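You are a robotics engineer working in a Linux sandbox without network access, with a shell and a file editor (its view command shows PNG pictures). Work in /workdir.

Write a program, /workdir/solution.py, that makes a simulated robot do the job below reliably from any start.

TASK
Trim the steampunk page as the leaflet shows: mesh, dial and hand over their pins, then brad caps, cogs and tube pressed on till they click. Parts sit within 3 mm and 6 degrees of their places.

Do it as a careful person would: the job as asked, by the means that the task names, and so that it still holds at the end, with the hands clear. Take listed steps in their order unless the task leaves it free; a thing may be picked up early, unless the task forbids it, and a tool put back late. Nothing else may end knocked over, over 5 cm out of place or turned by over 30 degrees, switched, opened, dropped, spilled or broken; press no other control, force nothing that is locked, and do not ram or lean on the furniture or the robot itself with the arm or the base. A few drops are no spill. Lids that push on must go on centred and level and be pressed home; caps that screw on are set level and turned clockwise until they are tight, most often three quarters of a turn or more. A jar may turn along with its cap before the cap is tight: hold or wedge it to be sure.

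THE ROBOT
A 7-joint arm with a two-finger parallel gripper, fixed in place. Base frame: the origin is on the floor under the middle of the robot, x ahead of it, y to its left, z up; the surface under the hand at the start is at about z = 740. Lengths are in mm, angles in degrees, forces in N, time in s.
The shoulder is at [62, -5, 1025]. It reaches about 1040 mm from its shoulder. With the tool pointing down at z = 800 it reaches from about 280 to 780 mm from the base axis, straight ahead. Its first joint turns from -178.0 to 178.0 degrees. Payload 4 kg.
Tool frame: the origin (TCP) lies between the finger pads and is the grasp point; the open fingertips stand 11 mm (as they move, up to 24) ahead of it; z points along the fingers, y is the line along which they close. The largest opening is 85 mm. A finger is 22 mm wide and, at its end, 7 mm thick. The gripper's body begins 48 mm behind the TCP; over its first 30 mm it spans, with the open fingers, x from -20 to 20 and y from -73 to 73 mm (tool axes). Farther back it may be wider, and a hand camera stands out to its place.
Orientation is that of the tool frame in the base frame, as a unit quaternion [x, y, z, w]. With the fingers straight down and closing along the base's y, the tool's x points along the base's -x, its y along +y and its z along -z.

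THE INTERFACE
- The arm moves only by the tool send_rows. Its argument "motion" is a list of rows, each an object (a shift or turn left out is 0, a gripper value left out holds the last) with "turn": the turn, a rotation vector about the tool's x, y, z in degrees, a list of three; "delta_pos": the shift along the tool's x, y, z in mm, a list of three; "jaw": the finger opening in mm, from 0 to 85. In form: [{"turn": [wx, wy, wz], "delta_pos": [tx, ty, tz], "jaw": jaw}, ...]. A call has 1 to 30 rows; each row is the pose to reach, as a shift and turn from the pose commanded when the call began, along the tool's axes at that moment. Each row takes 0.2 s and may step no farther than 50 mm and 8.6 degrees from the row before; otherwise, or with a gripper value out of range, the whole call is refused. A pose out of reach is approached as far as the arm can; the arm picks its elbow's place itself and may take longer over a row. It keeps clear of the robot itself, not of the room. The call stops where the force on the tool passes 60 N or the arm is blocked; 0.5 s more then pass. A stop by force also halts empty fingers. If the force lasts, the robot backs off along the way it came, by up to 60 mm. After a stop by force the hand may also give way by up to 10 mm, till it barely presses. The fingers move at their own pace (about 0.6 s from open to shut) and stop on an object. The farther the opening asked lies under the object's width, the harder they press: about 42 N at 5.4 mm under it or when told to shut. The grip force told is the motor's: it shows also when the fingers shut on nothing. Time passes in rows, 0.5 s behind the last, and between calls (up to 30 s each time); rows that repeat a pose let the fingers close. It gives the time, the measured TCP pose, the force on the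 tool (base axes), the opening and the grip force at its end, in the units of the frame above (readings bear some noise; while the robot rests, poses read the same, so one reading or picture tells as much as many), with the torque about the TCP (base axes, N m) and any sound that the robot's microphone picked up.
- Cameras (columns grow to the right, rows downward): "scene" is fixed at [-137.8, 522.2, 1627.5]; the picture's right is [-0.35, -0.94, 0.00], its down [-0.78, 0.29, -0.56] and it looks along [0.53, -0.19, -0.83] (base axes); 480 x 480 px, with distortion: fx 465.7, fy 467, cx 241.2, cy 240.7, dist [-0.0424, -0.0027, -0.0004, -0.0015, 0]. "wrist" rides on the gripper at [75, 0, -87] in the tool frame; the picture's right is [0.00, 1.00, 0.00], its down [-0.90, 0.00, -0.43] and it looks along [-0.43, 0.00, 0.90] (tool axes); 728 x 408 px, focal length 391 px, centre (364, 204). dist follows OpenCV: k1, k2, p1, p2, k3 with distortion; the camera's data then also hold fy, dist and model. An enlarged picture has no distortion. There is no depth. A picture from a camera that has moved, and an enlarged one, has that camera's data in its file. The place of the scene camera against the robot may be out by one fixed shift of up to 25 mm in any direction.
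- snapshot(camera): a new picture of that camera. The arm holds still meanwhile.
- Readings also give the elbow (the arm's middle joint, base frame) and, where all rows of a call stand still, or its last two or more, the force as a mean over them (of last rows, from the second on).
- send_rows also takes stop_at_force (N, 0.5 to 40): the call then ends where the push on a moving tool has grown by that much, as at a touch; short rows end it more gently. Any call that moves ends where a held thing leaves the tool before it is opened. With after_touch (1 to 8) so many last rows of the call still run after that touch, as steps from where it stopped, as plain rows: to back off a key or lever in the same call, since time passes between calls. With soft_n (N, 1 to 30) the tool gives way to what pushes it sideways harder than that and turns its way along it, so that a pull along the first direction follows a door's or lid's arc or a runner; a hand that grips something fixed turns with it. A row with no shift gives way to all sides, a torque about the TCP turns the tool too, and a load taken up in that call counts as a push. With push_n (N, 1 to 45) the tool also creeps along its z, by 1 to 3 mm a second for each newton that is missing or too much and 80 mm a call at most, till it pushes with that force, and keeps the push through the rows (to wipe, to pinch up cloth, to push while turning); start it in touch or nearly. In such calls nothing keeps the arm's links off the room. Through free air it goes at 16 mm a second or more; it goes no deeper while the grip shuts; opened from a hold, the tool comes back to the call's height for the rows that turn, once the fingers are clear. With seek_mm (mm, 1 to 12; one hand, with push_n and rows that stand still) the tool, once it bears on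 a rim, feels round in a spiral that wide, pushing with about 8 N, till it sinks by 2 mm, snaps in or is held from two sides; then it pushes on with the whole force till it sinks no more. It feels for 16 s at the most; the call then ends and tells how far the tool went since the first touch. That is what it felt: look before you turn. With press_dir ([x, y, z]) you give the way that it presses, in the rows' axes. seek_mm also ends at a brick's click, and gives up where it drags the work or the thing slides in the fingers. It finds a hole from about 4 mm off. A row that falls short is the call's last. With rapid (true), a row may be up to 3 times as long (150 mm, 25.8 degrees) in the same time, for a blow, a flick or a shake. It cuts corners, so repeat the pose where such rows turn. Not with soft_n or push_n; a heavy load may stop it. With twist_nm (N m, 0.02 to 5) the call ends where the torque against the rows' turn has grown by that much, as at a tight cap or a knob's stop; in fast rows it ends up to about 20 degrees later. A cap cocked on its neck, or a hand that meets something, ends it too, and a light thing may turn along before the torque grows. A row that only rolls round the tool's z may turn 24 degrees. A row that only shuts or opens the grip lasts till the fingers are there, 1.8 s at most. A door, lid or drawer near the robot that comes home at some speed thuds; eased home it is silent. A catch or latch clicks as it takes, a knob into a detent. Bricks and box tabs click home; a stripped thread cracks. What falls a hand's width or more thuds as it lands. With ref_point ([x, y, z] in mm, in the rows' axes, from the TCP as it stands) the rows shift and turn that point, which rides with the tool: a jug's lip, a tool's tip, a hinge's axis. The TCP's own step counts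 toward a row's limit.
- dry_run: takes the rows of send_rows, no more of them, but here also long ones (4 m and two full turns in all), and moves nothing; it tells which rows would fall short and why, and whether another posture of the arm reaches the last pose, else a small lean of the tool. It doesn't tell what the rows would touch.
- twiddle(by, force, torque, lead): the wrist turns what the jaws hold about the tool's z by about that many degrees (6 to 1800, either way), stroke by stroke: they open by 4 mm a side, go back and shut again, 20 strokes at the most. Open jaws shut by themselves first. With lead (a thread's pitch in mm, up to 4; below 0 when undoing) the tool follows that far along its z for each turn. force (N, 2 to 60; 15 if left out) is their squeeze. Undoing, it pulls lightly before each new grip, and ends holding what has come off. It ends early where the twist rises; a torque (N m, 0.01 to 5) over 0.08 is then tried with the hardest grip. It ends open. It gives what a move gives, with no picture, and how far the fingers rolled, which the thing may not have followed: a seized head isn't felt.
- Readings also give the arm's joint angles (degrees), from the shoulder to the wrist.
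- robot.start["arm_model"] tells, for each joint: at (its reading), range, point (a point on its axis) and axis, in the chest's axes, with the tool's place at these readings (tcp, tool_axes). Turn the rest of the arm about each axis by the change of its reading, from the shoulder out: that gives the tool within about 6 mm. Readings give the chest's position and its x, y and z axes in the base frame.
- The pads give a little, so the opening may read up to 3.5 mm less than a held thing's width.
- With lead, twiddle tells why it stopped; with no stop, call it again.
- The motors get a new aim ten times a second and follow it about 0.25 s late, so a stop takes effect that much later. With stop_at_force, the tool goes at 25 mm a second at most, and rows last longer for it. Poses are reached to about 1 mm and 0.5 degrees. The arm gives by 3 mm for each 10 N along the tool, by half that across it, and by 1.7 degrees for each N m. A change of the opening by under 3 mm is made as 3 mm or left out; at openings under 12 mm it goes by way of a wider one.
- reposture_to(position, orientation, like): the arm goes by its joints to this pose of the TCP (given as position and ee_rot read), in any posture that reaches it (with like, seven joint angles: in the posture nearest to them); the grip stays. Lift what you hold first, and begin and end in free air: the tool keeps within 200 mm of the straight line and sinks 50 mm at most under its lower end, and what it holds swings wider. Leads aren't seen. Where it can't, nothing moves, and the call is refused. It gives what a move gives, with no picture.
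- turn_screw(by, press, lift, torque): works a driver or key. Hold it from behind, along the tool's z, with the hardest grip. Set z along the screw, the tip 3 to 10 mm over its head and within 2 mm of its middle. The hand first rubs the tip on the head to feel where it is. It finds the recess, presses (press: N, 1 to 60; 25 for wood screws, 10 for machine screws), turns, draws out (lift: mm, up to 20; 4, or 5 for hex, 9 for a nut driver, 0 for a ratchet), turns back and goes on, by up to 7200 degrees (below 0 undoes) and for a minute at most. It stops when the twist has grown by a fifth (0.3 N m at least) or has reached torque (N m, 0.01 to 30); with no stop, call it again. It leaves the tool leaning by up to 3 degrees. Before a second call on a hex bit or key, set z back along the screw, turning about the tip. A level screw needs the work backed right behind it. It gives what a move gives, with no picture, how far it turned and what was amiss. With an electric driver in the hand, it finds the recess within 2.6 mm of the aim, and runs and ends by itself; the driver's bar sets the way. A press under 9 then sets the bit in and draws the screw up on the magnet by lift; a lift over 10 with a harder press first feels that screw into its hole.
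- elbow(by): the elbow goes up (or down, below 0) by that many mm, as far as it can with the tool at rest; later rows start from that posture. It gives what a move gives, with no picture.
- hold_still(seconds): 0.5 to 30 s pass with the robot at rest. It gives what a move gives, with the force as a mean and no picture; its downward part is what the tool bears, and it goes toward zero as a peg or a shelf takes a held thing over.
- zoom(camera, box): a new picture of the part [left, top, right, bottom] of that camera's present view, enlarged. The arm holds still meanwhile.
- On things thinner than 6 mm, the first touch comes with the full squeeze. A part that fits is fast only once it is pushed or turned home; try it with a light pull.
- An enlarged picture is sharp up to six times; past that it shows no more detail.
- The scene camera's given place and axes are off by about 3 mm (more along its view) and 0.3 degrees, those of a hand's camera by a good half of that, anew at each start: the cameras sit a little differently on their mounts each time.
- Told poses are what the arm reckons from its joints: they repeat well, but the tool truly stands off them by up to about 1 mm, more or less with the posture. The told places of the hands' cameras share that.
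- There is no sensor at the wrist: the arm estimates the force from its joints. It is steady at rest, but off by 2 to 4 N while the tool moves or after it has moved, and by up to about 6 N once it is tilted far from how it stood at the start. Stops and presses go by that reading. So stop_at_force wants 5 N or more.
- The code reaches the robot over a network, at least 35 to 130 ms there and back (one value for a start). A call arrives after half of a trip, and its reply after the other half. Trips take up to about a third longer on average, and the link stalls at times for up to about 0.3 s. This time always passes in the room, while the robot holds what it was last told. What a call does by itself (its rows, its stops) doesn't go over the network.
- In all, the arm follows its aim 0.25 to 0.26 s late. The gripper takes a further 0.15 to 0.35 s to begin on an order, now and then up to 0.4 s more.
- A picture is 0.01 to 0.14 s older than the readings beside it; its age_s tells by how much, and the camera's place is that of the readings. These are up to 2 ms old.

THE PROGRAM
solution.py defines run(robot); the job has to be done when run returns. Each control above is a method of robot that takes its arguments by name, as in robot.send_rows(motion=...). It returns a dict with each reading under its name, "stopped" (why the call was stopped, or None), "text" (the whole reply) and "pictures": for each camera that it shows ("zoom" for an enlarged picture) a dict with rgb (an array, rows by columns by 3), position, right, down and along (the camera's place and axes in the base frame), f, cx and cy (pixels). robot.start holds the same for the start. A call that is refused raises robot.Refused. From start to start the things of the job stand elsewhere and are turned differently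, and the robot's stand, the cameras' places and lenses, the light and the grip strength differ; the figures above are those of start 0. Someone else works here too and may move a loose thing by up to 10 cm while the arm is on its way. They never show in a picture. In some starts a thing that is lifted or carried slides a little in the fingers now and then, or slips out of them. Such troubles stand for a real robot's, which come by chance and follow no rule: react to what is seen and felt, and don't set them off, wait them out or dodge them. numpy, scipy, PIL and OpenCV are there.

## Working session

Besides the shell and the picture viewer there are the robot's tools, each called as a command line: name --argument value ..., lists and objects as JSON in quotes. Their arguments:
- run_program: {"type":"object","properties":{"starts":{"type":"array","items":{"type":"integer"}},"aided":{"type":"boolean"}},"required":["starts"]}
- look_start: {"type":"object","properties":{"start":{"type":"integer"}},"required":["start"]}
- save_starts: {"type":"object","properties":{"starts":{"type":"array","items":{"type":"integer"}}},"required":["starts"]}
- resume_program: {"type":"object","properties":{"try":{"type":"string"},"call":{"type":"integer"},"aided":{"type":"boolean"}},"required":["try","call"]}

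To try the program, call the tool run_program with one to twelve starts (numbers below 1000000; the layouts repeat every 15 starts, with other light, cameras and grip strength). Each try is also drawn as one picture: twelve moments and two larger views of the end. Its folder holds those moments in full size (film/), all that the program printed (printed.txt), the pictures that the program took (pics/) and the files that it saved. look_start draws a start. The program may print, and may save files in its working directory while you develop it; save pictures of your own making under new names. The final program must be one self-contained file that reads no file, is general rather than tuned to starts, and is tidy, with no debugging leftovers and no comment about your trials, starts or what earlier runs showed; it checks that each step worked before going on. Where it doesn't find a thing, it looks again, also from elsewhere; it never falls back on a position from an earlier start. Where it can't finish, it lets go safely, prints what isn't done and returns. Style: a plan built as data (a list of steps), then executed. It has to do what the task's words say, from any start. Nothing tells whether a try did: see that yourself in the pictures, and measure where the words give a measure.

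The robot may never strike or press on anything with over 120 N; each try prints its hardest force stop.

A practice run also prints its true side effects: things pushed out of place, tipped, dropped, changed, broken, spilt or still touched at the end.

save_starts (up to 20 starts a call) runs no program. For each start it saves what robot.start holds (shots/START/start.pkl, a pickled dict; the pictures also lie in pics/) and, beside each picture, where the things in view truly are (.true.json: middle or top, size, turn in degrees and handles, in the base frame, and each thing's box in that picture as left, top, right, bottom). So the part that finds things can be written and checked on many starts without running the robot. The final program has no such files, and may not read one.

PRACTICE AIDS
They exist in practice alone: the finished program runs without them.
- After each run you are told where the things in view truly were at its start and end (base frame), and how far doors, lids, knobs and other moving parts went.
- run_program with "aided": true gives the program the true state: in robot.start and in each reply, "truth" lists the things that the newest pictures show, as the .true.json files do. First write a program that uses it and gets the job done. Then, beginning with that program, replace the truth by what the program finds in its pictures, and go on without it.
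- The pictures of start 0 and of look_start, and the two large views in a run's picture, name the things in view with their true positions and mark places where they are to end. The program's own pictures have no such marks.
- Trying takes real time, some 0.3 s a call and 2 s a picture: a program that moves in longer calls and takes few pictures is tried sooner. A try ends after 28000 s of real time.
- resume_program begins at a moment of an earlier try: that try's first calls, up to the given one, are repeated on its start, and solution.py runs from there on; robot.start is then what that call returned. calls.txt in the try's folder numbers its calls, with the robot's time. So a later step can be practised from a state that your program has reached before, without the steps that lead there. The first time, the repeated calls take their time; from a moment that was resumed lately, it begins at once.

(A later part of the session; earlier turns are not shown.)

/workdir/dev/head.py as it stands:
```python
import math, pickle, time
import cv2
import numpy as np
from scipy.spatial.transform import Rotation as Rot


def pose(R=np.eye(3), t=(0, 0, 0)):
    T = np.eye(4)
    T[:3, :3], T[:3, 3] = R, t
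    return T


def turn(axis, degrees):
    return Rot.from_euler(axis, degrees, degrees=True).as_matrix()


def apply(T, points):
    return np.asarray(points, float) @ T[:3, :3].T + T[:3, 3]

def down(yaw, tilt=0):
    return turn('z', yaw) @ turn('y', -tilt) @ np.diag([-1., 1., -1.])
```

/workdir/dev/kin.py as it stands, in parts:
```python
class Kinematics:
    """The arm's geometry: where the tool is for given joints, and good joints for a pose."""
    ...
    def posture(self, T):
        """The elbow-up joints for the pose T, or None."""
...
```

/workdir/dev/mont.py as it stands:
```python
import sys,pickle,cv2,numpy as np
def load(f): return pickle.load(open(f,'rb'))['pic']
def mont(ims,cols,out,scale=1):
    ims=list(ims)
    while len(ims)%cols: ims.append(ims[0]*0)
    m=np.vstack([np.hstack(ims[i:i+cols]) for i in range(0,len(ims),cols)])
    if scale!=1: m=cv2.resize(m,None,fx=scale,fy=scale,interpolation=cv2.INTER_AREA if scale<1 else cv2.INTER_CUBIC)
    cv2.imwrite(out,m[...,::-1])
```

```bash
cd /workdir; cat > dev/arm0.py <<'EOF'
def proj(pic, P):
    d = np.asarray(P, float) - pic['position']
    z = d @ pic['along']
    return np.stack([pic['cx'] + pic['f']*(d @ pic['right'])/z, pic['cy'] + pic['f']*(d @ pic['down'])/z], -1)
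CAMP = np.array([75., 0, -87]); CAMA = np.array([-0.4305, 0, 0.9026]); CAMD=np.array([-0.9026,0,-0.4305]); CAMR=np.array([0,1.,0])
class Arm:
    def __init__(s, robot):
        s.r = robot; s.last = robot.start; s.K=Kinematics(robot.start)
        s.p, s.R = s.meas()
    def meas(s):
        return np.array(s.last['position'], float), Rot.from_quat(s.last['ee_rot']).as_matrix()
    def go(s, p, R=None, jaw=None, step=45, astep=8, hold=1, **kw):
        R = s.R if R is None else R
        p = np.array(p, float)
        while True:
            d = s.R.T @ (p - s.p); w = Rot.from_matrix(s.R.T @ R).as_rotvec(degrees=True)
            n = max(1, math.ceil(np.linalg.norm(d)/step), math.ceil(np.linalg.norm(w)/astep))
            m = min(n, 26)
            rows = [dict(delta_pos=(d*k/n).tolist(), turn=(w*k/n).tolist()) for k in range(1, m+1)]
            if jaw is not None:
                for r in rows: r['jaw'] = jaw
            if m == n: rows += [dict(rows[-1]) for _ in range(hold)]
            s.last = s.r.send_rows(motion=rows, **kw)
            s.p = s.p + s.R @ d*m/n
            s.R = s.R @ Rot.from_rotvec(w*m/n, degrees=True).as_matrix()
            if s.last['stopped'] or np.linalg.norm(s.meas()[0]-s.p) > 5:
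                print('STOP', s.p, s.last['stopped'], s.last['text']); s.p, s.R = s.meas(); break
            if m == n: break
        return s.last
    def jump(s, p, R):
        q=s.K.posture(pose(R,p))
        if q is None: print('no posture',p); return None
        t=s.last['t']
        try:
            s.last=s.r.reposture_to(position=[float(x) for x in p], orientation=Rot.from_matrix(R).as_quat().tolist(), like=np.degrees(q).tolist())
        except s.r.Refused as e:
            print('refused',p,e); return None
        s.p,s.R=np.array(p,float),R
        mp,mR=s.meas()
        print('jump %.1fs'%(s.last['t']-t),(mp-p).round(1),Rot.from_matrix(R.T@mR).as_rotvec(degrees=True).round(2),(np.array(s.last['joint angles'])-np.degrees(q)).round(),s.last['stopped'])
        return s.last
    def snap(s, name, cam='wrist', box=None):
        r = s.r.snapshot(camera=cam) if box is None else s.r.zoom(camera=cam, box=[float(b) for b in box])
        pic = r['pictures']['zoom' if box is not None else cam]
        pickle.dump(dict(pic=pic, rd={k: v for k, v in s.last.items() if k != 'pictures'}, truth=r.get('truth')), open(name+'.pkl', 'wb'))
        return pic
    def zoomat(s, name, P, k):
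        p,R = s.meas()
        pic = dict(position=p+R@CAMP, right=R@CAMR, down=R@CAMD, along=R@CAMA, f=390.9, cx=364, cy=204)
        u,v = proj(pic, P); w=364/k; h=204/k
        u=np.clip(u,w,728-w); v=np.clip(v,h,408-h)
        return s.snap(name, box=[u-w,v-h,u+w,v+h])
    def aim(s, P, yaw, tilt, dist):
        R = down(yaw, tilt)
        return s.jump(np.array(P,float) - R@(CAMP+CAMA*dist), R)
EOF
cat dev/head.py dev/kin.py dev/arm0.py > solution.py; cat >> solution.py <<'EOF'
def run(robot):
    a = Arm(robot)
    PG=pose(turn('z',-45),[378,414,755])
    sc=robot.start['pictures']['scene']
    for yaw in (-45,45+20,135,225):
        a.jump([380,200,900],down(yaw))
        u,v=proj(sc,[380,200,1020])
        a.snap(f'grip{yaw}','scene',[u-130,v-130,u+130,v+130])
    a.jump(apply(PG,[0,20,800-755+20]),down(135))
    for w in (85,55,30,14,0):
        r=a.go(a.p,jaw=w,hold=3); print(w,r['gripper_width'],r['grasp_force'],r['position'],r['t'])
        a.snap(f'f{w}')
        x=364-(w/2+3)*391/130
        a.snap(f'fl{w}',box=[x-72,230,x+72,310])
        if w>20:
            x=364+(w/2+3)*391/130
            a.snap(f'fr{w}',box=[x-72,230,x+72,310])
    for w in (0,14,30,55,85):
        a.go(apply(PG,[250,-20,60]),down(135),jaw=w,hold=3)
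        a.go(apply(PG,[250,-20,25]))
        r=a.go(apply(PG,[250,-20,-3]),step=2,stop_at_force=6)
        r=robot.hold_still(seconds=0.5); print('touch',w,r['position'],r['contact_force'],r['gripper_width'])
    a.go(apply(PG,[250,-20,80]),jaw=85)
    k=0
    for c in ([-45,-80],[45,-60],[0,0],[-45,40],[-45,85],[40,80]):
        for yaw in (135,-45,225):
            P=apply(PG,c+[0])
            if a.aim(P,yaw,0,175) is not None:
                a.zoomat(f'pg{k}',P,2); k+=1
    # leaflet
    R=down(45,40)@turn('z',40)
    a.jump(apply(PG,[60,90,170]),down(45-35,35))
    a.snap('leaf')
    for i,(x,y) in enumerate([(x,y) for y in (40,140,240) for x in (200,364,530)]):
        a.snap(f'leaf{i}',box=[x-100,y-20,x+100,y+92])
EOF
```

```text
(no output)
```

run_program --starts '[3]'

```text
start 3: the program ran to its end; ended at 205 s after 95 calls; force stops 0; side effects: none; picture: runs/005_start3/film.png
truly, at the start (base frame, mm): stiffened mesh patch middle [308.0, 576.0, 758.0], turned -45.0 degrees; pocket watch dial middle [605.0, 403.0, 751.0], turned 47.0 degrees; red watch hand middle [572.0, 297.0, 753.0], turned 21.0 degrees; silver brad cap middle [460.0, 197.0, 755.0], turned -73.0 degrees; silver brad cap middle [409.0, 247.0, 755.0], turned 106.0 degrees; silver brad cap middle [423.0, 185.0, 755.0], turned 57.0 degrees; large page cog middle [244.0, 517.0, 756.0], turned -36.0 degrees; middle page cog middle [130.0, 468.0, 756.0], turned -135.0 degrees; small page cog middle [84.0, 569.0, 753.0], turned -5.0 degrees; teal glitter tube middle [306.0, 731.0, 751.0], turned -126.0 degrees; mesh-printed board page middle [378.0, 414.0, 763.0], turned -45.0 degrees; page project board middle [378.0, 414.0, 748.0], turned -45.0 degrees
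truly, at the end (base frame, mm): stiffened mesh patch middle [308.0, 576.0, 758.0], turned -45.0 degrees; pocket watch dial middle [605.0, 403.0, 751.0], turned 47.0 degrees; red watch hand middle [572.0, 297.0, 753.0], turned 21.0 degrees; silver brad cap middle [460.0, 197.0, 755.0], turned -73.0 degrees; silver brad cap middle [409.0, 247.0, 755.0], turned 106.0 degrees; silver brad cap middle [423.0, 185.0, 755.0], turned 57.0 degrees; large page cog middle [244.0, 517.0, 756.0], turned -36.0 degrees; middle page cog middle [130.0, 468.0, 756.0], turned -135.0 degrees; small page cog middle [84.0, 569.0, 753.0], turned -5.0 degrees; teal glitter tube middle [306.0, 731.0, 751.0], turned -126.0 degrees; mesh-printed board page middle [378.0, 414.0, 763.0], turned -45.0 degrees; page project board middle [378.0, 414.0, 748.0], turned -45.0 degrees; page leaflet middle [605.0, 636.0, 873.0], turned -49.0 degrees
ch as was asked; the commanded pose now lies on the row's line, as far along as the tool got
touch 55 [541.0, 223.6, 768.7] [-1.3, 1.5, 1.6] 54.7
STOP [540.63455967 223.08116908 752.        ] stopped in row 14: the force on the tool changed by as much as was asked; the commanded pose now lies on the row's line, as far along as the tool got t: 73.8
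position: [540.9, 223.0, 759.6]
ee_rot: [0.924, -0.382, 0.0, 0.001]
contact_force: [0.1, 1.7, 0.1]
wrist_torque: [-0.19, 0.14, 0.15]
gripper_width: 85.3
grasp_force: 0.4
joint angles: [25.7, 49.0, 1.7, 88.4, -1.8, 42.7, -68.2]
elbow: [349.0, 132.9, 1301.1]
joints allow a turn about the tool's z of: [150.0, -290.0]
chest position: [0.0, 0.1, 1024.9]
chest axes: [[1.0, 0.0, 0.0], [0.0, 1.0, 0.0], [0.0, 0.0, 1.0]]
stopped in row 14: the force on the tool changed by as much as was asked; the commanded pose now lies on the row's line, as far along as the tool got
touch 85 [541.1, 223.1, 759.6] [0.2, 1.8, -0.1] 85.3
jump 2.6s [-0.4  0.5 -0.2] [-0.02  0.26 -0.08] [ 2. -0.  2. -0. -2.  0.  1.] None
jump 9.9s [-0.2  0.1 -0.1] [-0.11  0.04  0.18] [-1. -0. -2.  0.  2. -0. -2.] None
jump 5.3s [0.2 0.2 0.5] [ 0.04 -0.11  0.08] [ 0. -0.  0. -0. -0.  0.  0.] None
jump 4.9s [0.3 0.2 0. ] [0.   0.   0.03] [ 1. -0.  1. -0. -1.  0.  1.] None
jump 9.9s [ 0.   0.  -0.1] [-0.11  0.04  0.03] [-1.  0. -2.  0.  1. -0. -1.] None
jump 5.4s [-0.2  0.1 -0.1] [0.11 0.04 0.08] [-0. -0. -0. -0.  0. -0. -0.] None
jump 5.7s [-0.3 -0.3 -0.3] [ 0.04  0.11 -0.08] [ 1. -0.  1.  0. -1.  0.  1.] None
jump 9.9s [0.6 0.1 0.3] [0.   0.   0.18] [-0. -0. -1.  0.  0.  0. -0.] None
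jump 5.4s [ 0.5 -0.   0. ] [ 0.26 -0.02 -0.28] [ 0. -0.  0.  0. -1. -0.  1.] None
jump 5.7s [-0.4 -0.2  0. ] [0.   0.   0.03] [ 1. -0.  2.  0. -2.  0.  1.] None
jump 9.9s [-0.   0.2  0.2] [-0.19 -0.17  0.03] [-2.  0. -3.  0.  3. -0. -2.] None
jump 5.4s [ 0.2 -0.   0.4] [ 0.04 -0.11 -0.28] [ 0.  0.  0. -0. -0.  0.  0.] None
jump 5.4s [-0.1  0.4 -0.5] [0.   0.   0.03] [ 1.  0.  2. -0. -1.  0.  1.] None
jump 10.1s [ 0.2  0.  -0.2] [-0.11  0.04  0.18] [-1. -0. -2.  0.  2. -0. -1.] None
jump 5.4s [ 0.1  0.2 -0.2] [ 0.26 -0.02 -0.03] [ 0. -0.  1. -0. -1. -0.  1.] None
jump 5.0s [-0.2  0.3 -0.2] [ 0.    0.   -0.08] [ 1. -0.  1. -0. -1. -0.  1.] None
jump 9.9s [-0.1 -0.   0.1] [-0.15 -0.06  0.03] [-0. -0. -1.  0.  1. -0. -1.] None
jump 5.5s [0.1 0.1 0. ] [ 0.04 -0.11  0.08] [ 0.  0.  0. -0. -0.  0.  0.] None
jump 6.1s [-0.4  0.3  0.4] [ 0.04 -0.16  0.  ] [ 1. -0.  1.  0. -1. -1.  0.] None
```

```bash
cd /workdir; grep -v -e '^chest' -e '^elbow' -e '^joint' -e ^wrist -e ^ee_rot runs/005_start3/printed.txt
```

```text
jump 3.6s [ 0.3 -0.6 -0.3] [ 0.26  0.02 -0.08] [ 1.  0.  1. -0. -0.  0.  1.] None
jump 13.4s [ 0.  -0.1  0. ] [ 0.    0.   -0.25] [ 3. -0.  3.  0. -2.  0.  2.] None
jump 4.7s [-0.3 -0.2  0.1] [0.04 0.11 0.03] [ 0. -0.  0.  0.  0. -0. -0.] None
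jump 5.4s [-0.4 -0.3  0. ] [-0.21 -0.09  0.08] [-1. -0. -1.  0.  1. -0. -1.] None
jump 6.4s [-0.3 -0.1  0.2] [-0.32  0.13 -0.08] [ 1.  0.  1. -0. -1.  1.  1.] None
85 85.3 0.0 [391.8, 427.9, 820.4] 35.0
55 55.1 0.1 [391.8, 427.9, 820.4] 37.2
30 29.9 0.1 [391.8, 427.9, 820.4] 39.6
14 14.0 0.1 [391.8, 427.9, 820.3] 41.8
0 0.0 31.8 [391.8, 427.9, 820.3] 43.9
STOP [540.63455967 223.08116908 752.        ] stopped in row 7: the force on the tool changed by as much as was asked; the commanded pose now lies on the row's line, as far along as the tool got t: 49.6
position: [540.5, 223.4, 772.5]
contact_force: [0.2, -1.8, 0.4]
gripper_width: 0.0
grasp_force: 31.2
stopped in row 7: the force on the tool changed by as much as was asked; the commanded pose now lies on the row's line, as far along as the tool got
touch 0 [540.6, 223.4, 772.5] [0.4, -1.8, 0.1] 0.0
STOP [540.63455967 223.08116908 752.        ] stopped in row 6: the force on the tool changed by as much as was asked; the commanded pose now lies on the row's line, as far along as the tool got t: 55.1
position: [540.5, 223.2, 773.0]
contact_force: [0.0, -0.1, 1.5]
gripper_width: 14.0
grasp_force: 0.1
stopped in row 6: the force on the tool changed by as much as was asked; the commanded pose now lies on the row's line, as far along as the tool got
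touch 14 [540.6, 223.2, 773.0] [0.1, 0.0, 0.9] 14.0
STOP [540.63455967 223.08116908 752.        ] stopped in row 7: the force on the tool changed by as much as was asked; the commanded pose now lies on the row's line, as far along as the tool got t: 60.7
position: [540.6, 222.5, 772.3]
contact_force: [-0.6, -0.2, 0.5]
gripper_width: 29.9
grasp_force: 0.1
stopped in row 7: the force on the tool changed by as much as was asked; the commanded pose now lies on the row's line, as far along as the tool got
touch 30 [540.8, 222.6, 772.4] [-0.5, 0.2, 0.1] 29.9
STOP [540.63455967 223.08116908 752.        ] stopped in row 9: the force on the tool changed by as much as was asked; the commanded pose now lies on the row's line, as far along as the tool got t: 66.7
position: [540.9, 223.5, 768.6]
contact_force: [-1.3, 1.5, 2.0]
gripper_width: 55.1
grasp_force: 0.2
stopped in row 9: the force on the tool changed by as much as was asked; the commanded pose now lies on the row's line, as far along as the tool got
touch 55 [541.0, 223.6, 768.7] [-1.3, 1.5, 1.6] 54.7
STOP [540.63455967 223.08116908 752.        ] stopped in row 14: the force on the tool changed by as much as was asked; the commanded pose now lies on the row's line, as far along as the tool got t: 73.8
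position: [540.9, 223.0, 759.6]
contact_force: [0.1, 1.7, 0.1]
gripper_width: 85.3
grasp_force: 0.4
stopped in row 14: the force on the tool changed by as much as was asked; the commanded pose now lies on the row's line, as far along as the tool got
touch 85 [541.1, 223.1, 759.6] [0.2, 1.8, -0.1] 85.3
jump 2.6s [-0.4  0.5 -0.2] [-0.02  0.26 -0.08] [ 2. -0.  2. -0. -2.  0.  1.] None
jump 9.9s [-0.2  0.1 -0.1] [-0.11  0.04  0.18] [-1. -0. -2.  0.  2. -0. -2.] None
jump 5.3s [0.2 0.2 0.5] [ 0.04 -0.11  0.08] [ 0. -0.  0. -0. -0.  0.  0.] None
jump 4.9s [0.3 0.2 0. ] [0.   0.   0.03] [ 1. -0.  1. -0. -1.  0.  1.] None
jump 9.9s [ 0.   0.  -0.1] [-0.11  0.04  0.03] [-1.  0. -2.  0.  1. -0. -1.] None
jump 5.4s [-0.2  0.1 -0.1] [0.11 0.04 0.08] [-0. -0. -0. -0.  0. -0. -0.] None
jump 5.7s [-0.3 -0.3 -0.3] [ 0.04  0.11 -0.08] [ 1. -0.  1.  0. -1.  0.  1.] None
jump 9.9s [0.6 0.1 0.3] [0.   0.   0.18] [-0. -0. -1.  0.  0.  0. -0.] None
jump 5.4s [ 0.5 -0.   0. ] [ 0.26 -0.02 -0.28] [ 0. -0.  0.  0. -1. -0.  1.] None
jump 5.7s [-0.4 -0.2  0. ] [0.   0.   0.03] [ 1. -0.  2.  0. -2.  0.  1.] None
jump 9.9s [-0.   0.2  0.2] [-0.19 -0.17  0.03] [-2.  0. -3.  0.  3. -0. -2.] None
jump 5.4s [ 0.2 -0.   0.4] [ 0.04 -0.11 -0.28] [ 0.  0.  0. -0. -0.  0.  0.] None
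jump 5.4s [-0.1  0.4 -0.5] [0.   0.   0.03] [ 1.  0.  2. -0. -1.  0.  1.] None
jump 10.1s [ 0.2  0.  -0.2] [-0.11  0.04  0.18] [-1. -0. -2.  0.  2. -0. -1.] None
jump 5.4s [ 0.1  0.2 -0.2] [ 0.26 -0.02 -0.03] [ 0. -0.  1. -0. -1. -0.  1.] None
jump 5.0s [-0.2  0.3 -0.2] [ 0.    0.   -0.08] [ 1. -0.  1. -0. -1. -0.  1.] None
jump 9.9s [-0.1 -0.   0.1] [-0.15 -0.06  0.03] [-0. -0. -1.  0.  1. -0. -1.] None
jump 5.5s [0.1 0.1 0. ] [ 0.04 -0.11  0.08] [ 0.  0.  0. -0. -0.  0.  0.] None
jump 6.1s [-0.4  0.3  0.4] [ 0.04 -0.16  0.  ] [ 1. -0.  1.  0. -1. -1.  0.] None
```

```bash
cd /workdir; python3 -c "
import sys; sys.path.insert(0,'dev')
from mont import *
d='runs/005_start3/'
mont([load(d+f'grip{n}.pkl')['rgb'] for n in (-45,65,135,225)],4,'pics/m0.png')
mont([load(d+f'{n}.pkl')['rgb'] for n in 'f85 f55 f30 f14 fl85 fr85 fl30 fr30 fl14 fl0'.split()],2,'pics/m1.png')
mont([load(d+f'leaf{n}.pkl')['rgb'] for n in ['']+list(range(9))],2,'pics/m2.png')
"
```

```text
(no output)
```

View /workdir/pics/m0.png

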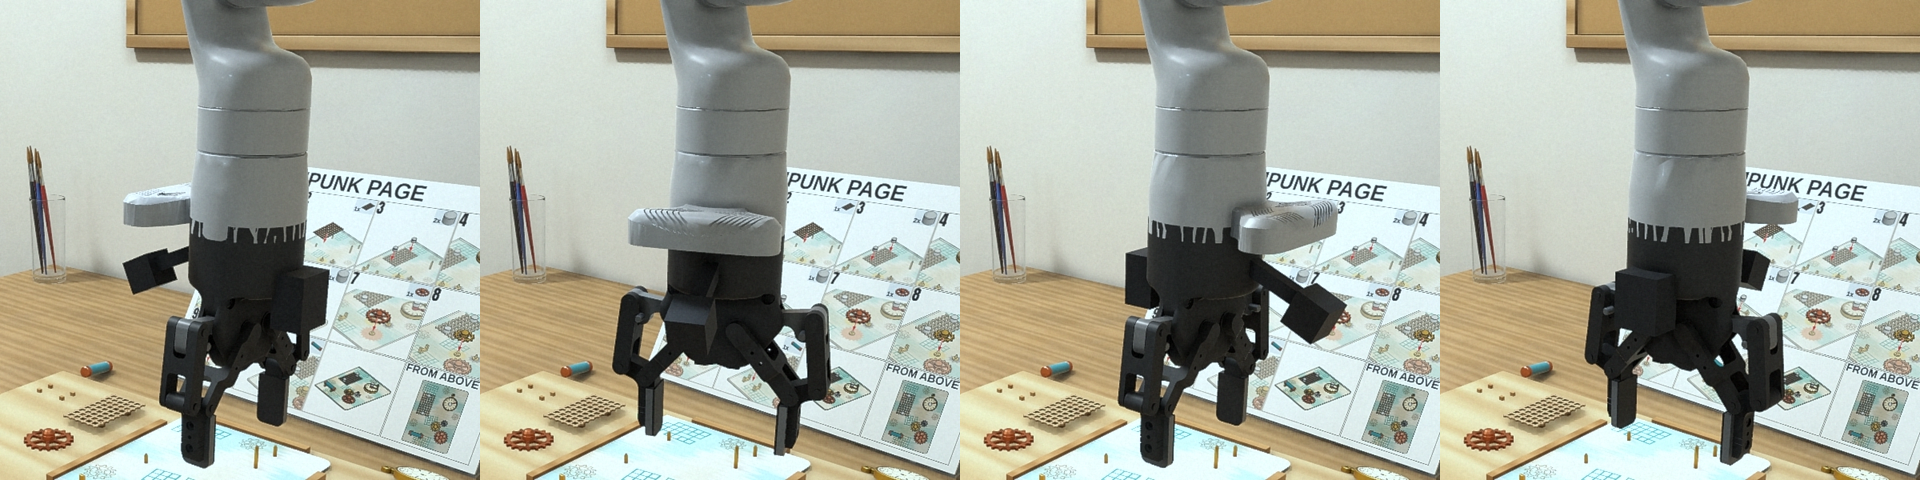

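View /workdir/pics/m1.png

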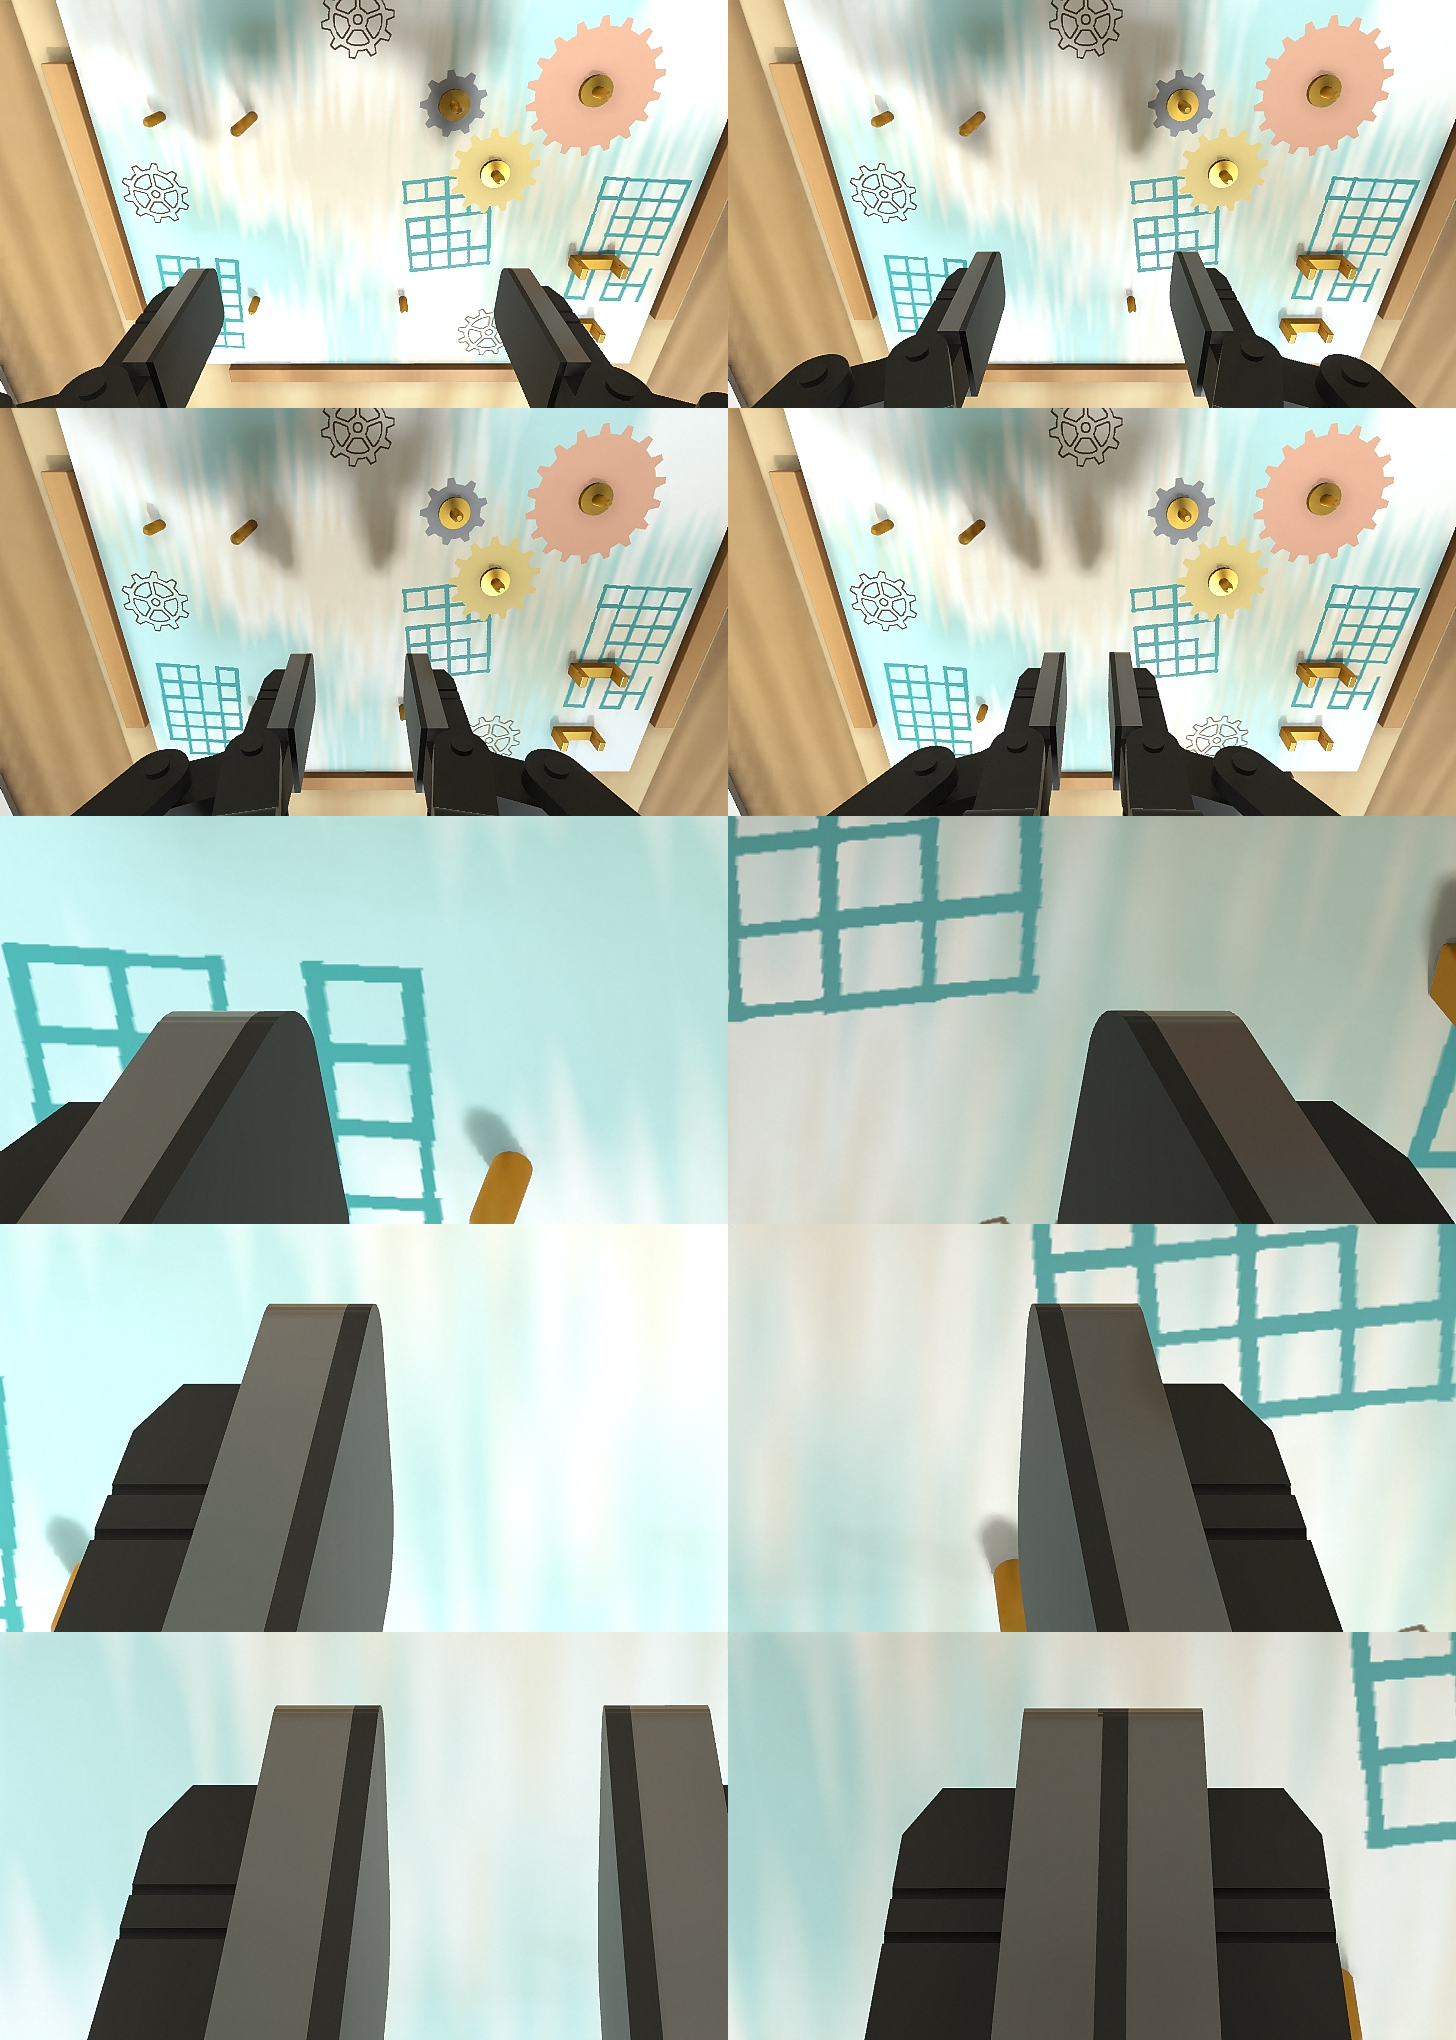

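View /workdir/pics/m2.png

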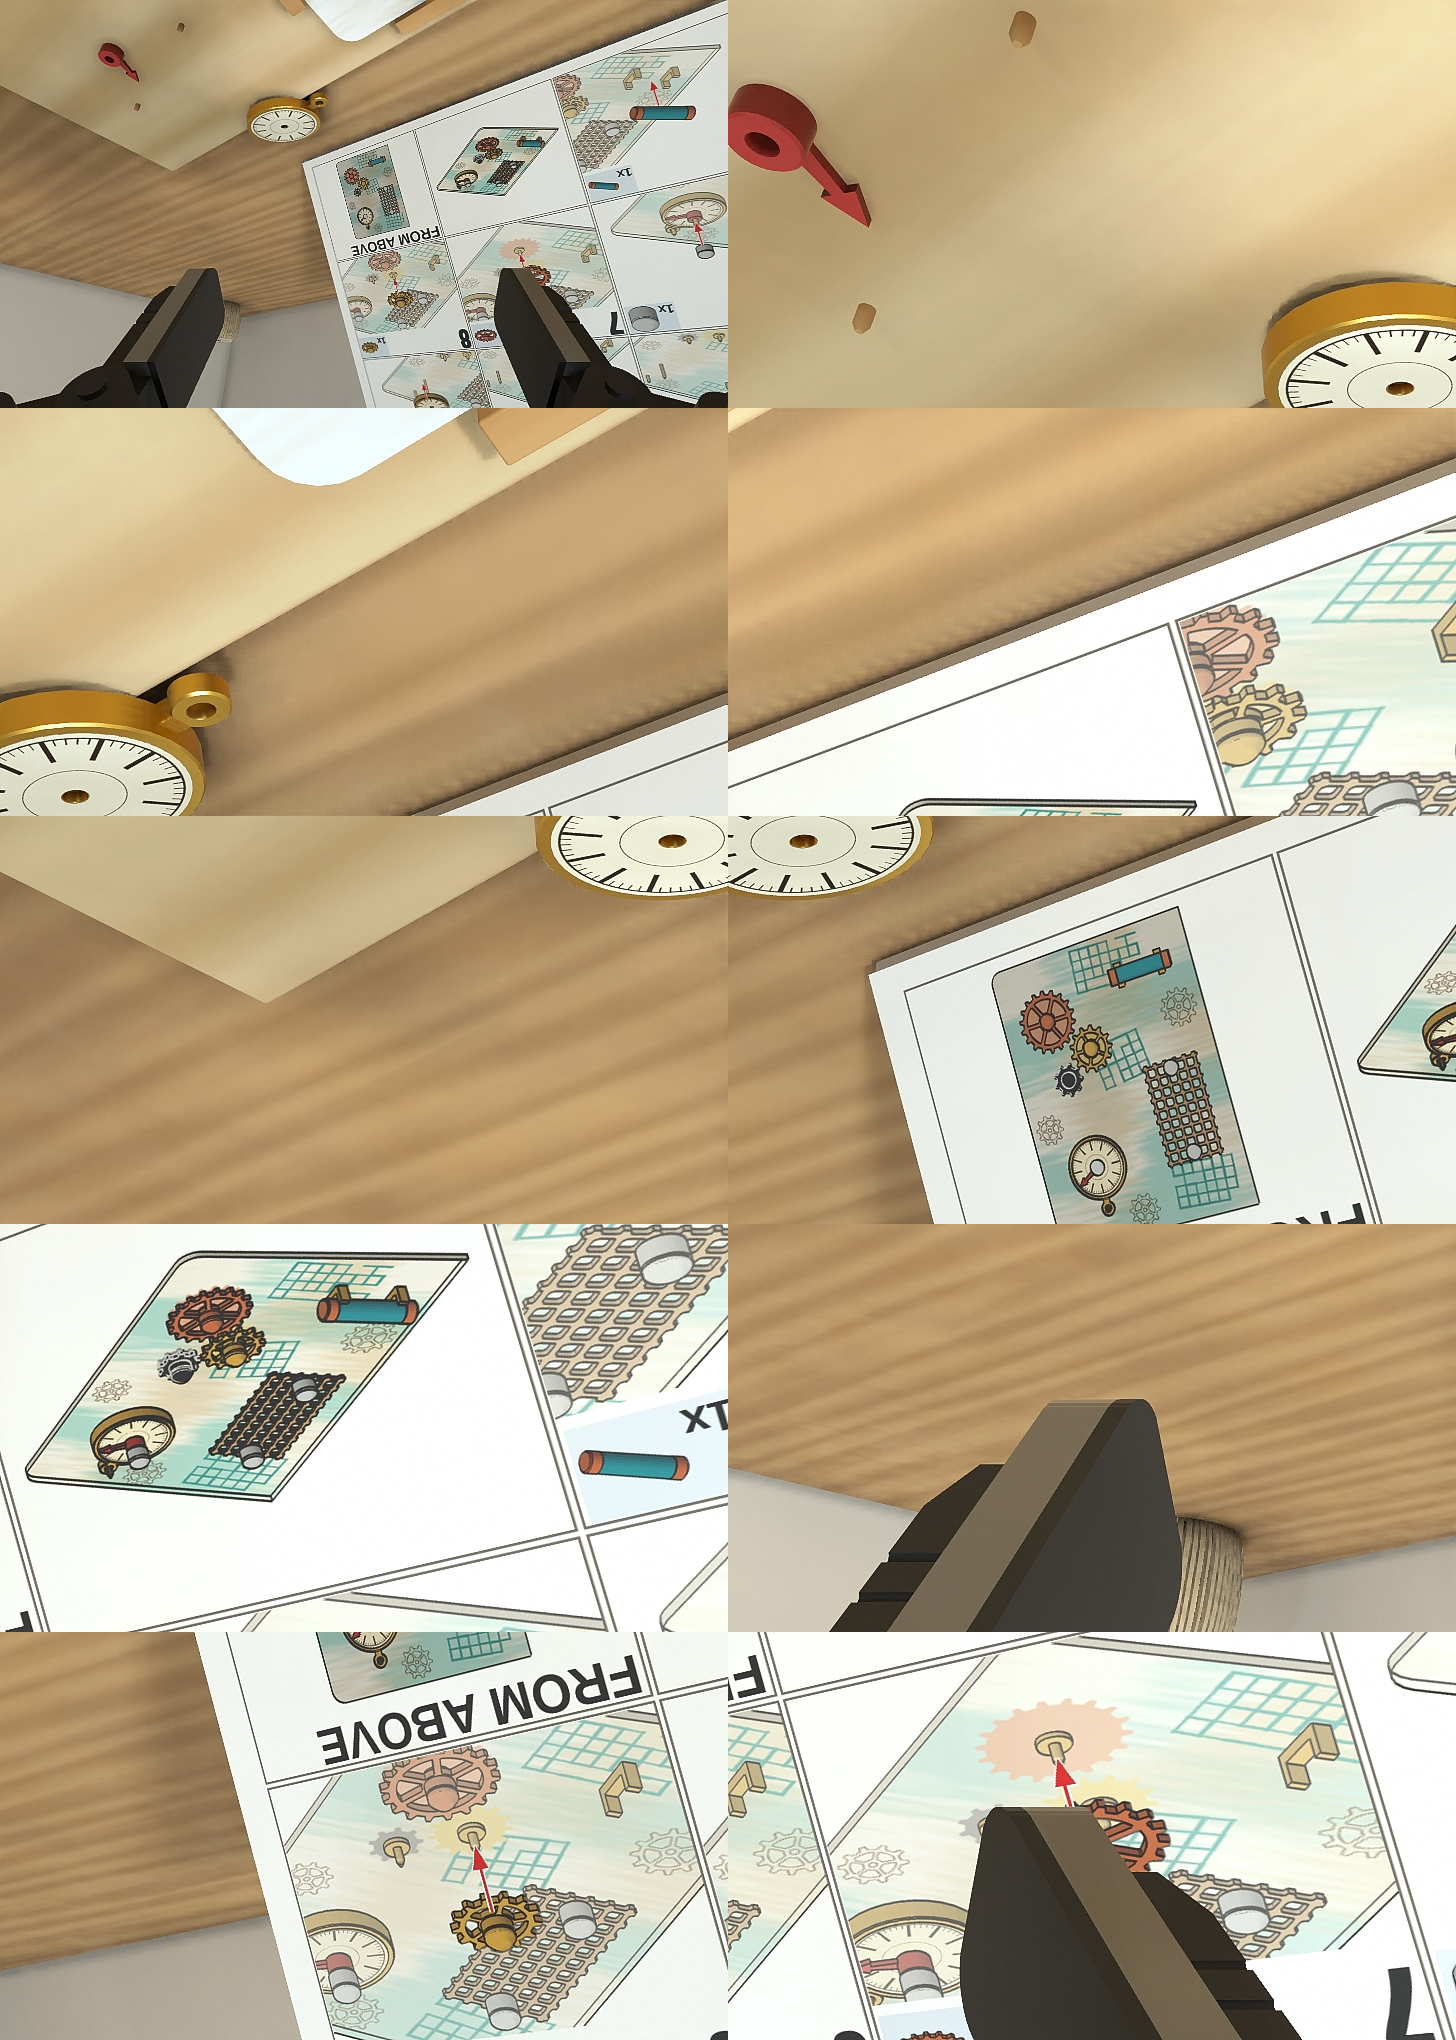

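```bash
cd /workdir; cat > dev/ba.py <<'EOF'
exec(open('dev/head.py').read())
import glob,sys
from scipy.optimize import least_squares
from scipy.sparse import lil_matrix
def load(f):
    d=pickle.load(open(f,'rb')); p=d['pic']
    R=np.array([p['right'],p['down'],p['along']]).T; R=Rot.from_matrix(R).as_matrix()
    return dict(rgb=p['rgb'],T=pose(R,p['position']),f=p['f'],c=np.array([p['cx']-.5,p['cy']-.5]),rd=d['rd'],name=f)
def dpose(x): return pose(Rot.from_rotvec(x[3:6],degrees=True).as_matrix(),x[:3])
def proj(v,P,T=None):
    T=v['T'] if T is None else T
    d=(np.asarray(P,float)-T[:3,3])@T[:3,:3]
    return v['c']+v['f']*d[...,:2]/d[...,2:]
def hit(v,uv,F,z=0,T=None):
    T=np.linalg.inv(F)@(v['T'] if T is None else T)
    uv=np.asarray(uv,float)
    d=np.concatenate([(uv-v['c'])/v['f'],np.ones(uv.shape[:-1]+(1,))],-1)@T[:3,:3].T
    return T[:3,3]+d*((z-T[2,3])/d[...,2:])
def ortho(v,F,x0,x1,y0,y1,s,z=0,T=None):
    X,Y=np.meshgrid(np.arange(x0,x1,1/s),np.arange(y1,y0,-1/s))
    uv=proj(v,apply(F,np.stack([X,Y,X*0+z],-1)),T).astype(np.float32)
    im=cv2.remap(v['rgb'],uv[...,0],uv[...,1],cv2.INTER_CUBIC)
    ok=(uv[...,0]>1)&(uv[...,0]<726)&(uv[...,1]>1)&(uv[...,1]<406)
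    return im,ok
EOF
cat > /tmp/t.py <<'EOF'
exec(open('dev/ba.py').read())
V=[load(f'runs/005_start3/pg{k}.pkl') for k in range(18)]
PG=pose(turn('z',-45),[378,414,755])
S=5
O=[ortho(v,PG,-95,95,-130,130,S) for v in V]
sift=cv2.SIFT_create(contrastThreshold=0.02)
F=[]
for im,ok in O:
    g=im[...,0].copy()
    dark=cv2.dilate((im.max(2)<110).astype(np.uint8),np.ones((5,5)))
    brass=cv2.dilate(((im[...,2].astype(int)*2.2<im[...,0])).astype(np.uint8),np.ones((25,25)))
    m=cv2.erode(ok.astype(np.uint8),np.ones((15,15)))*(1-brass)
    F.append(sift.detectAndCompute(g,m))
pairs=[]
for i in range(18):
    for j in range(i):
        if F[i][1] is None or F[j][1] is None: continue
        pi=np.array([k.pt for k in F[i][0]]);pj=np.array([k.pt for k in F[j][0]])
        D=np.linalg.norm(F[i][1][:,None]-F[j][1][None],axis=2)+1000*(np.linalg.norm(pi[:,None]-pj[None],axis=2)>8*S)
        b=D.argmin(1); good=(D.min(1)<170)&(D.argmin(0)[b]==np.arange(len(b)))
        if good.sum()<8: continue
        A,B=pi[good],pj[b[good]]
        H,inl=cv2.estimateAffine2D(A,B,ransacReprojThreshold=1.5)
        if H is None or inl.sum()<8: continue
        A,B=A[inl[:,0]>0],B[inl[:,0]>0]
        w=lambda p:apply(PG,np.c_[p[:,0]/S-95,130-p[:,1]/S,0*p[:,0]])
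        pairs.append((i,j,proj(V[i],w(A)),proj(V[j],w(B))))
print(len(pairs),sum(len(p[2]) for p in pairs))
def cams(x): return [pose(t=x[9+6*k:12+6*k])@v['T']@dpose(np.r_[0,0,0,x[12+6*k:15+6*k]])@dpose(x) for k,v in enumerate(V)]
def plane(x): return PG@dpose(np.r_[0,0,x[6],x[7],x[8],0])
def res(x):
    C=cams(x);P=plane(x)
    r=[((hit(V[i],a,P,0,C[i])-hit(V[j],b,P,0,C[j]))[:,:2]/0.15).ravel() for i,j,a,b in pairs]
    pv=x[9:].reshape(-1,6)
    return np.concatenate(r+[x[:3]/2,x[3:6]/.2,[x[6]/2,x[7]/.1,x[8]/.1],pv[:,:3].ravel()/.15,pv[:,3:].ravel()/.02])
s=least_squares(res,np.zeros(9+6*18),loss='soft_l1')
np.set_printoptions(suppress=True,precision=2,linewidth=150)
print(s.x[:9],np.median(abs(s.fun))*.15); print(s.x[9:].reshape(-1,6))
C=cams(s.x);P=plane(s.x)
S=6
acc=[]
for v,T in zip(V,C):
    v['T']=T
    im,ok=ortho(v,P,-100,100,-135,135,S)
    ok&=~(cv2.dilate(cv2.erode((im.max(2)<140).astype(np.uint8),np.ones((25,25))),np.ones((41,41)))>0)
    a=im.astype(np.float32);a[~ok]=np.nan;acc.append(a)
m=np.nan_to_num(np.nanmedian(acc,0)).astype(np.uint8)
cv2.imwrite('pics/page_ortho.png',m[...,::-1])
pickle.dump((V,P,s.x[:6]),open('dev/page3.pkl','wb'))
EOF
python3 /tmp/t.py 2>&1 | tail -30
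```

```text
/tmp/t.py:47: RuntimeWarning: All-NaN slice encountered
  m=np.nan_to_num(np.nanmedian(acc,0)).astype(np.uint8)
93 9919
[ 1.64 -0.72 -0.83 -0.01 -0.03  0.03 -0.34 -0.07 -0.08] 0.025379537811147657
[[-0.03  0.12  0.1  -0.01 -0.01  0.  ]
 [ 0.16  0.21  0.    0.01  0.02 -0.  ]
 [-0.08  0.05  0.03 -0.01 -0.01  0.  ]
 [ 0.12  0.02  0.22  0.   -0.02  0.01]
 [ 0.3   0.05 -0.02 -0.01  0.01 -0.  ]
 [-0.19  0.05  0.22  0.   -0.    0.  ]
 [ 0.14  0.06 -0.05  0.   -0.    0.01]
 [ 0.01  0.02  0.02 -0.01  0.    0.  ]
 [ 0.05 -0.07 -0.03  0.    0.01 -0.02]
 [-0.05 -0.12 -0.01  0.01  0.01  0.  ]
 [-0.09 -0.07 -0.28 -0.   -0.01  0.01]
 [ 0.   -0.05 -0.05  0.   -0.   -0.  ]
 [-0.12  0.04  0.02 -0.01  0.   -0.01]
 [-0.25 -0.22 -0.04  0.01 -0.   -0.  ]
 [-0.01 -0.06 -0.06 -0.   -0.    0.  ]
 [ 0.01 -0.23  0.01  0.    0.    0.01]
 [-0.04  0.04  0.01  0.    0.    0.  ]
 [ 0.16  0.05 -0.03  0.01  0.   -0.  ]]
```

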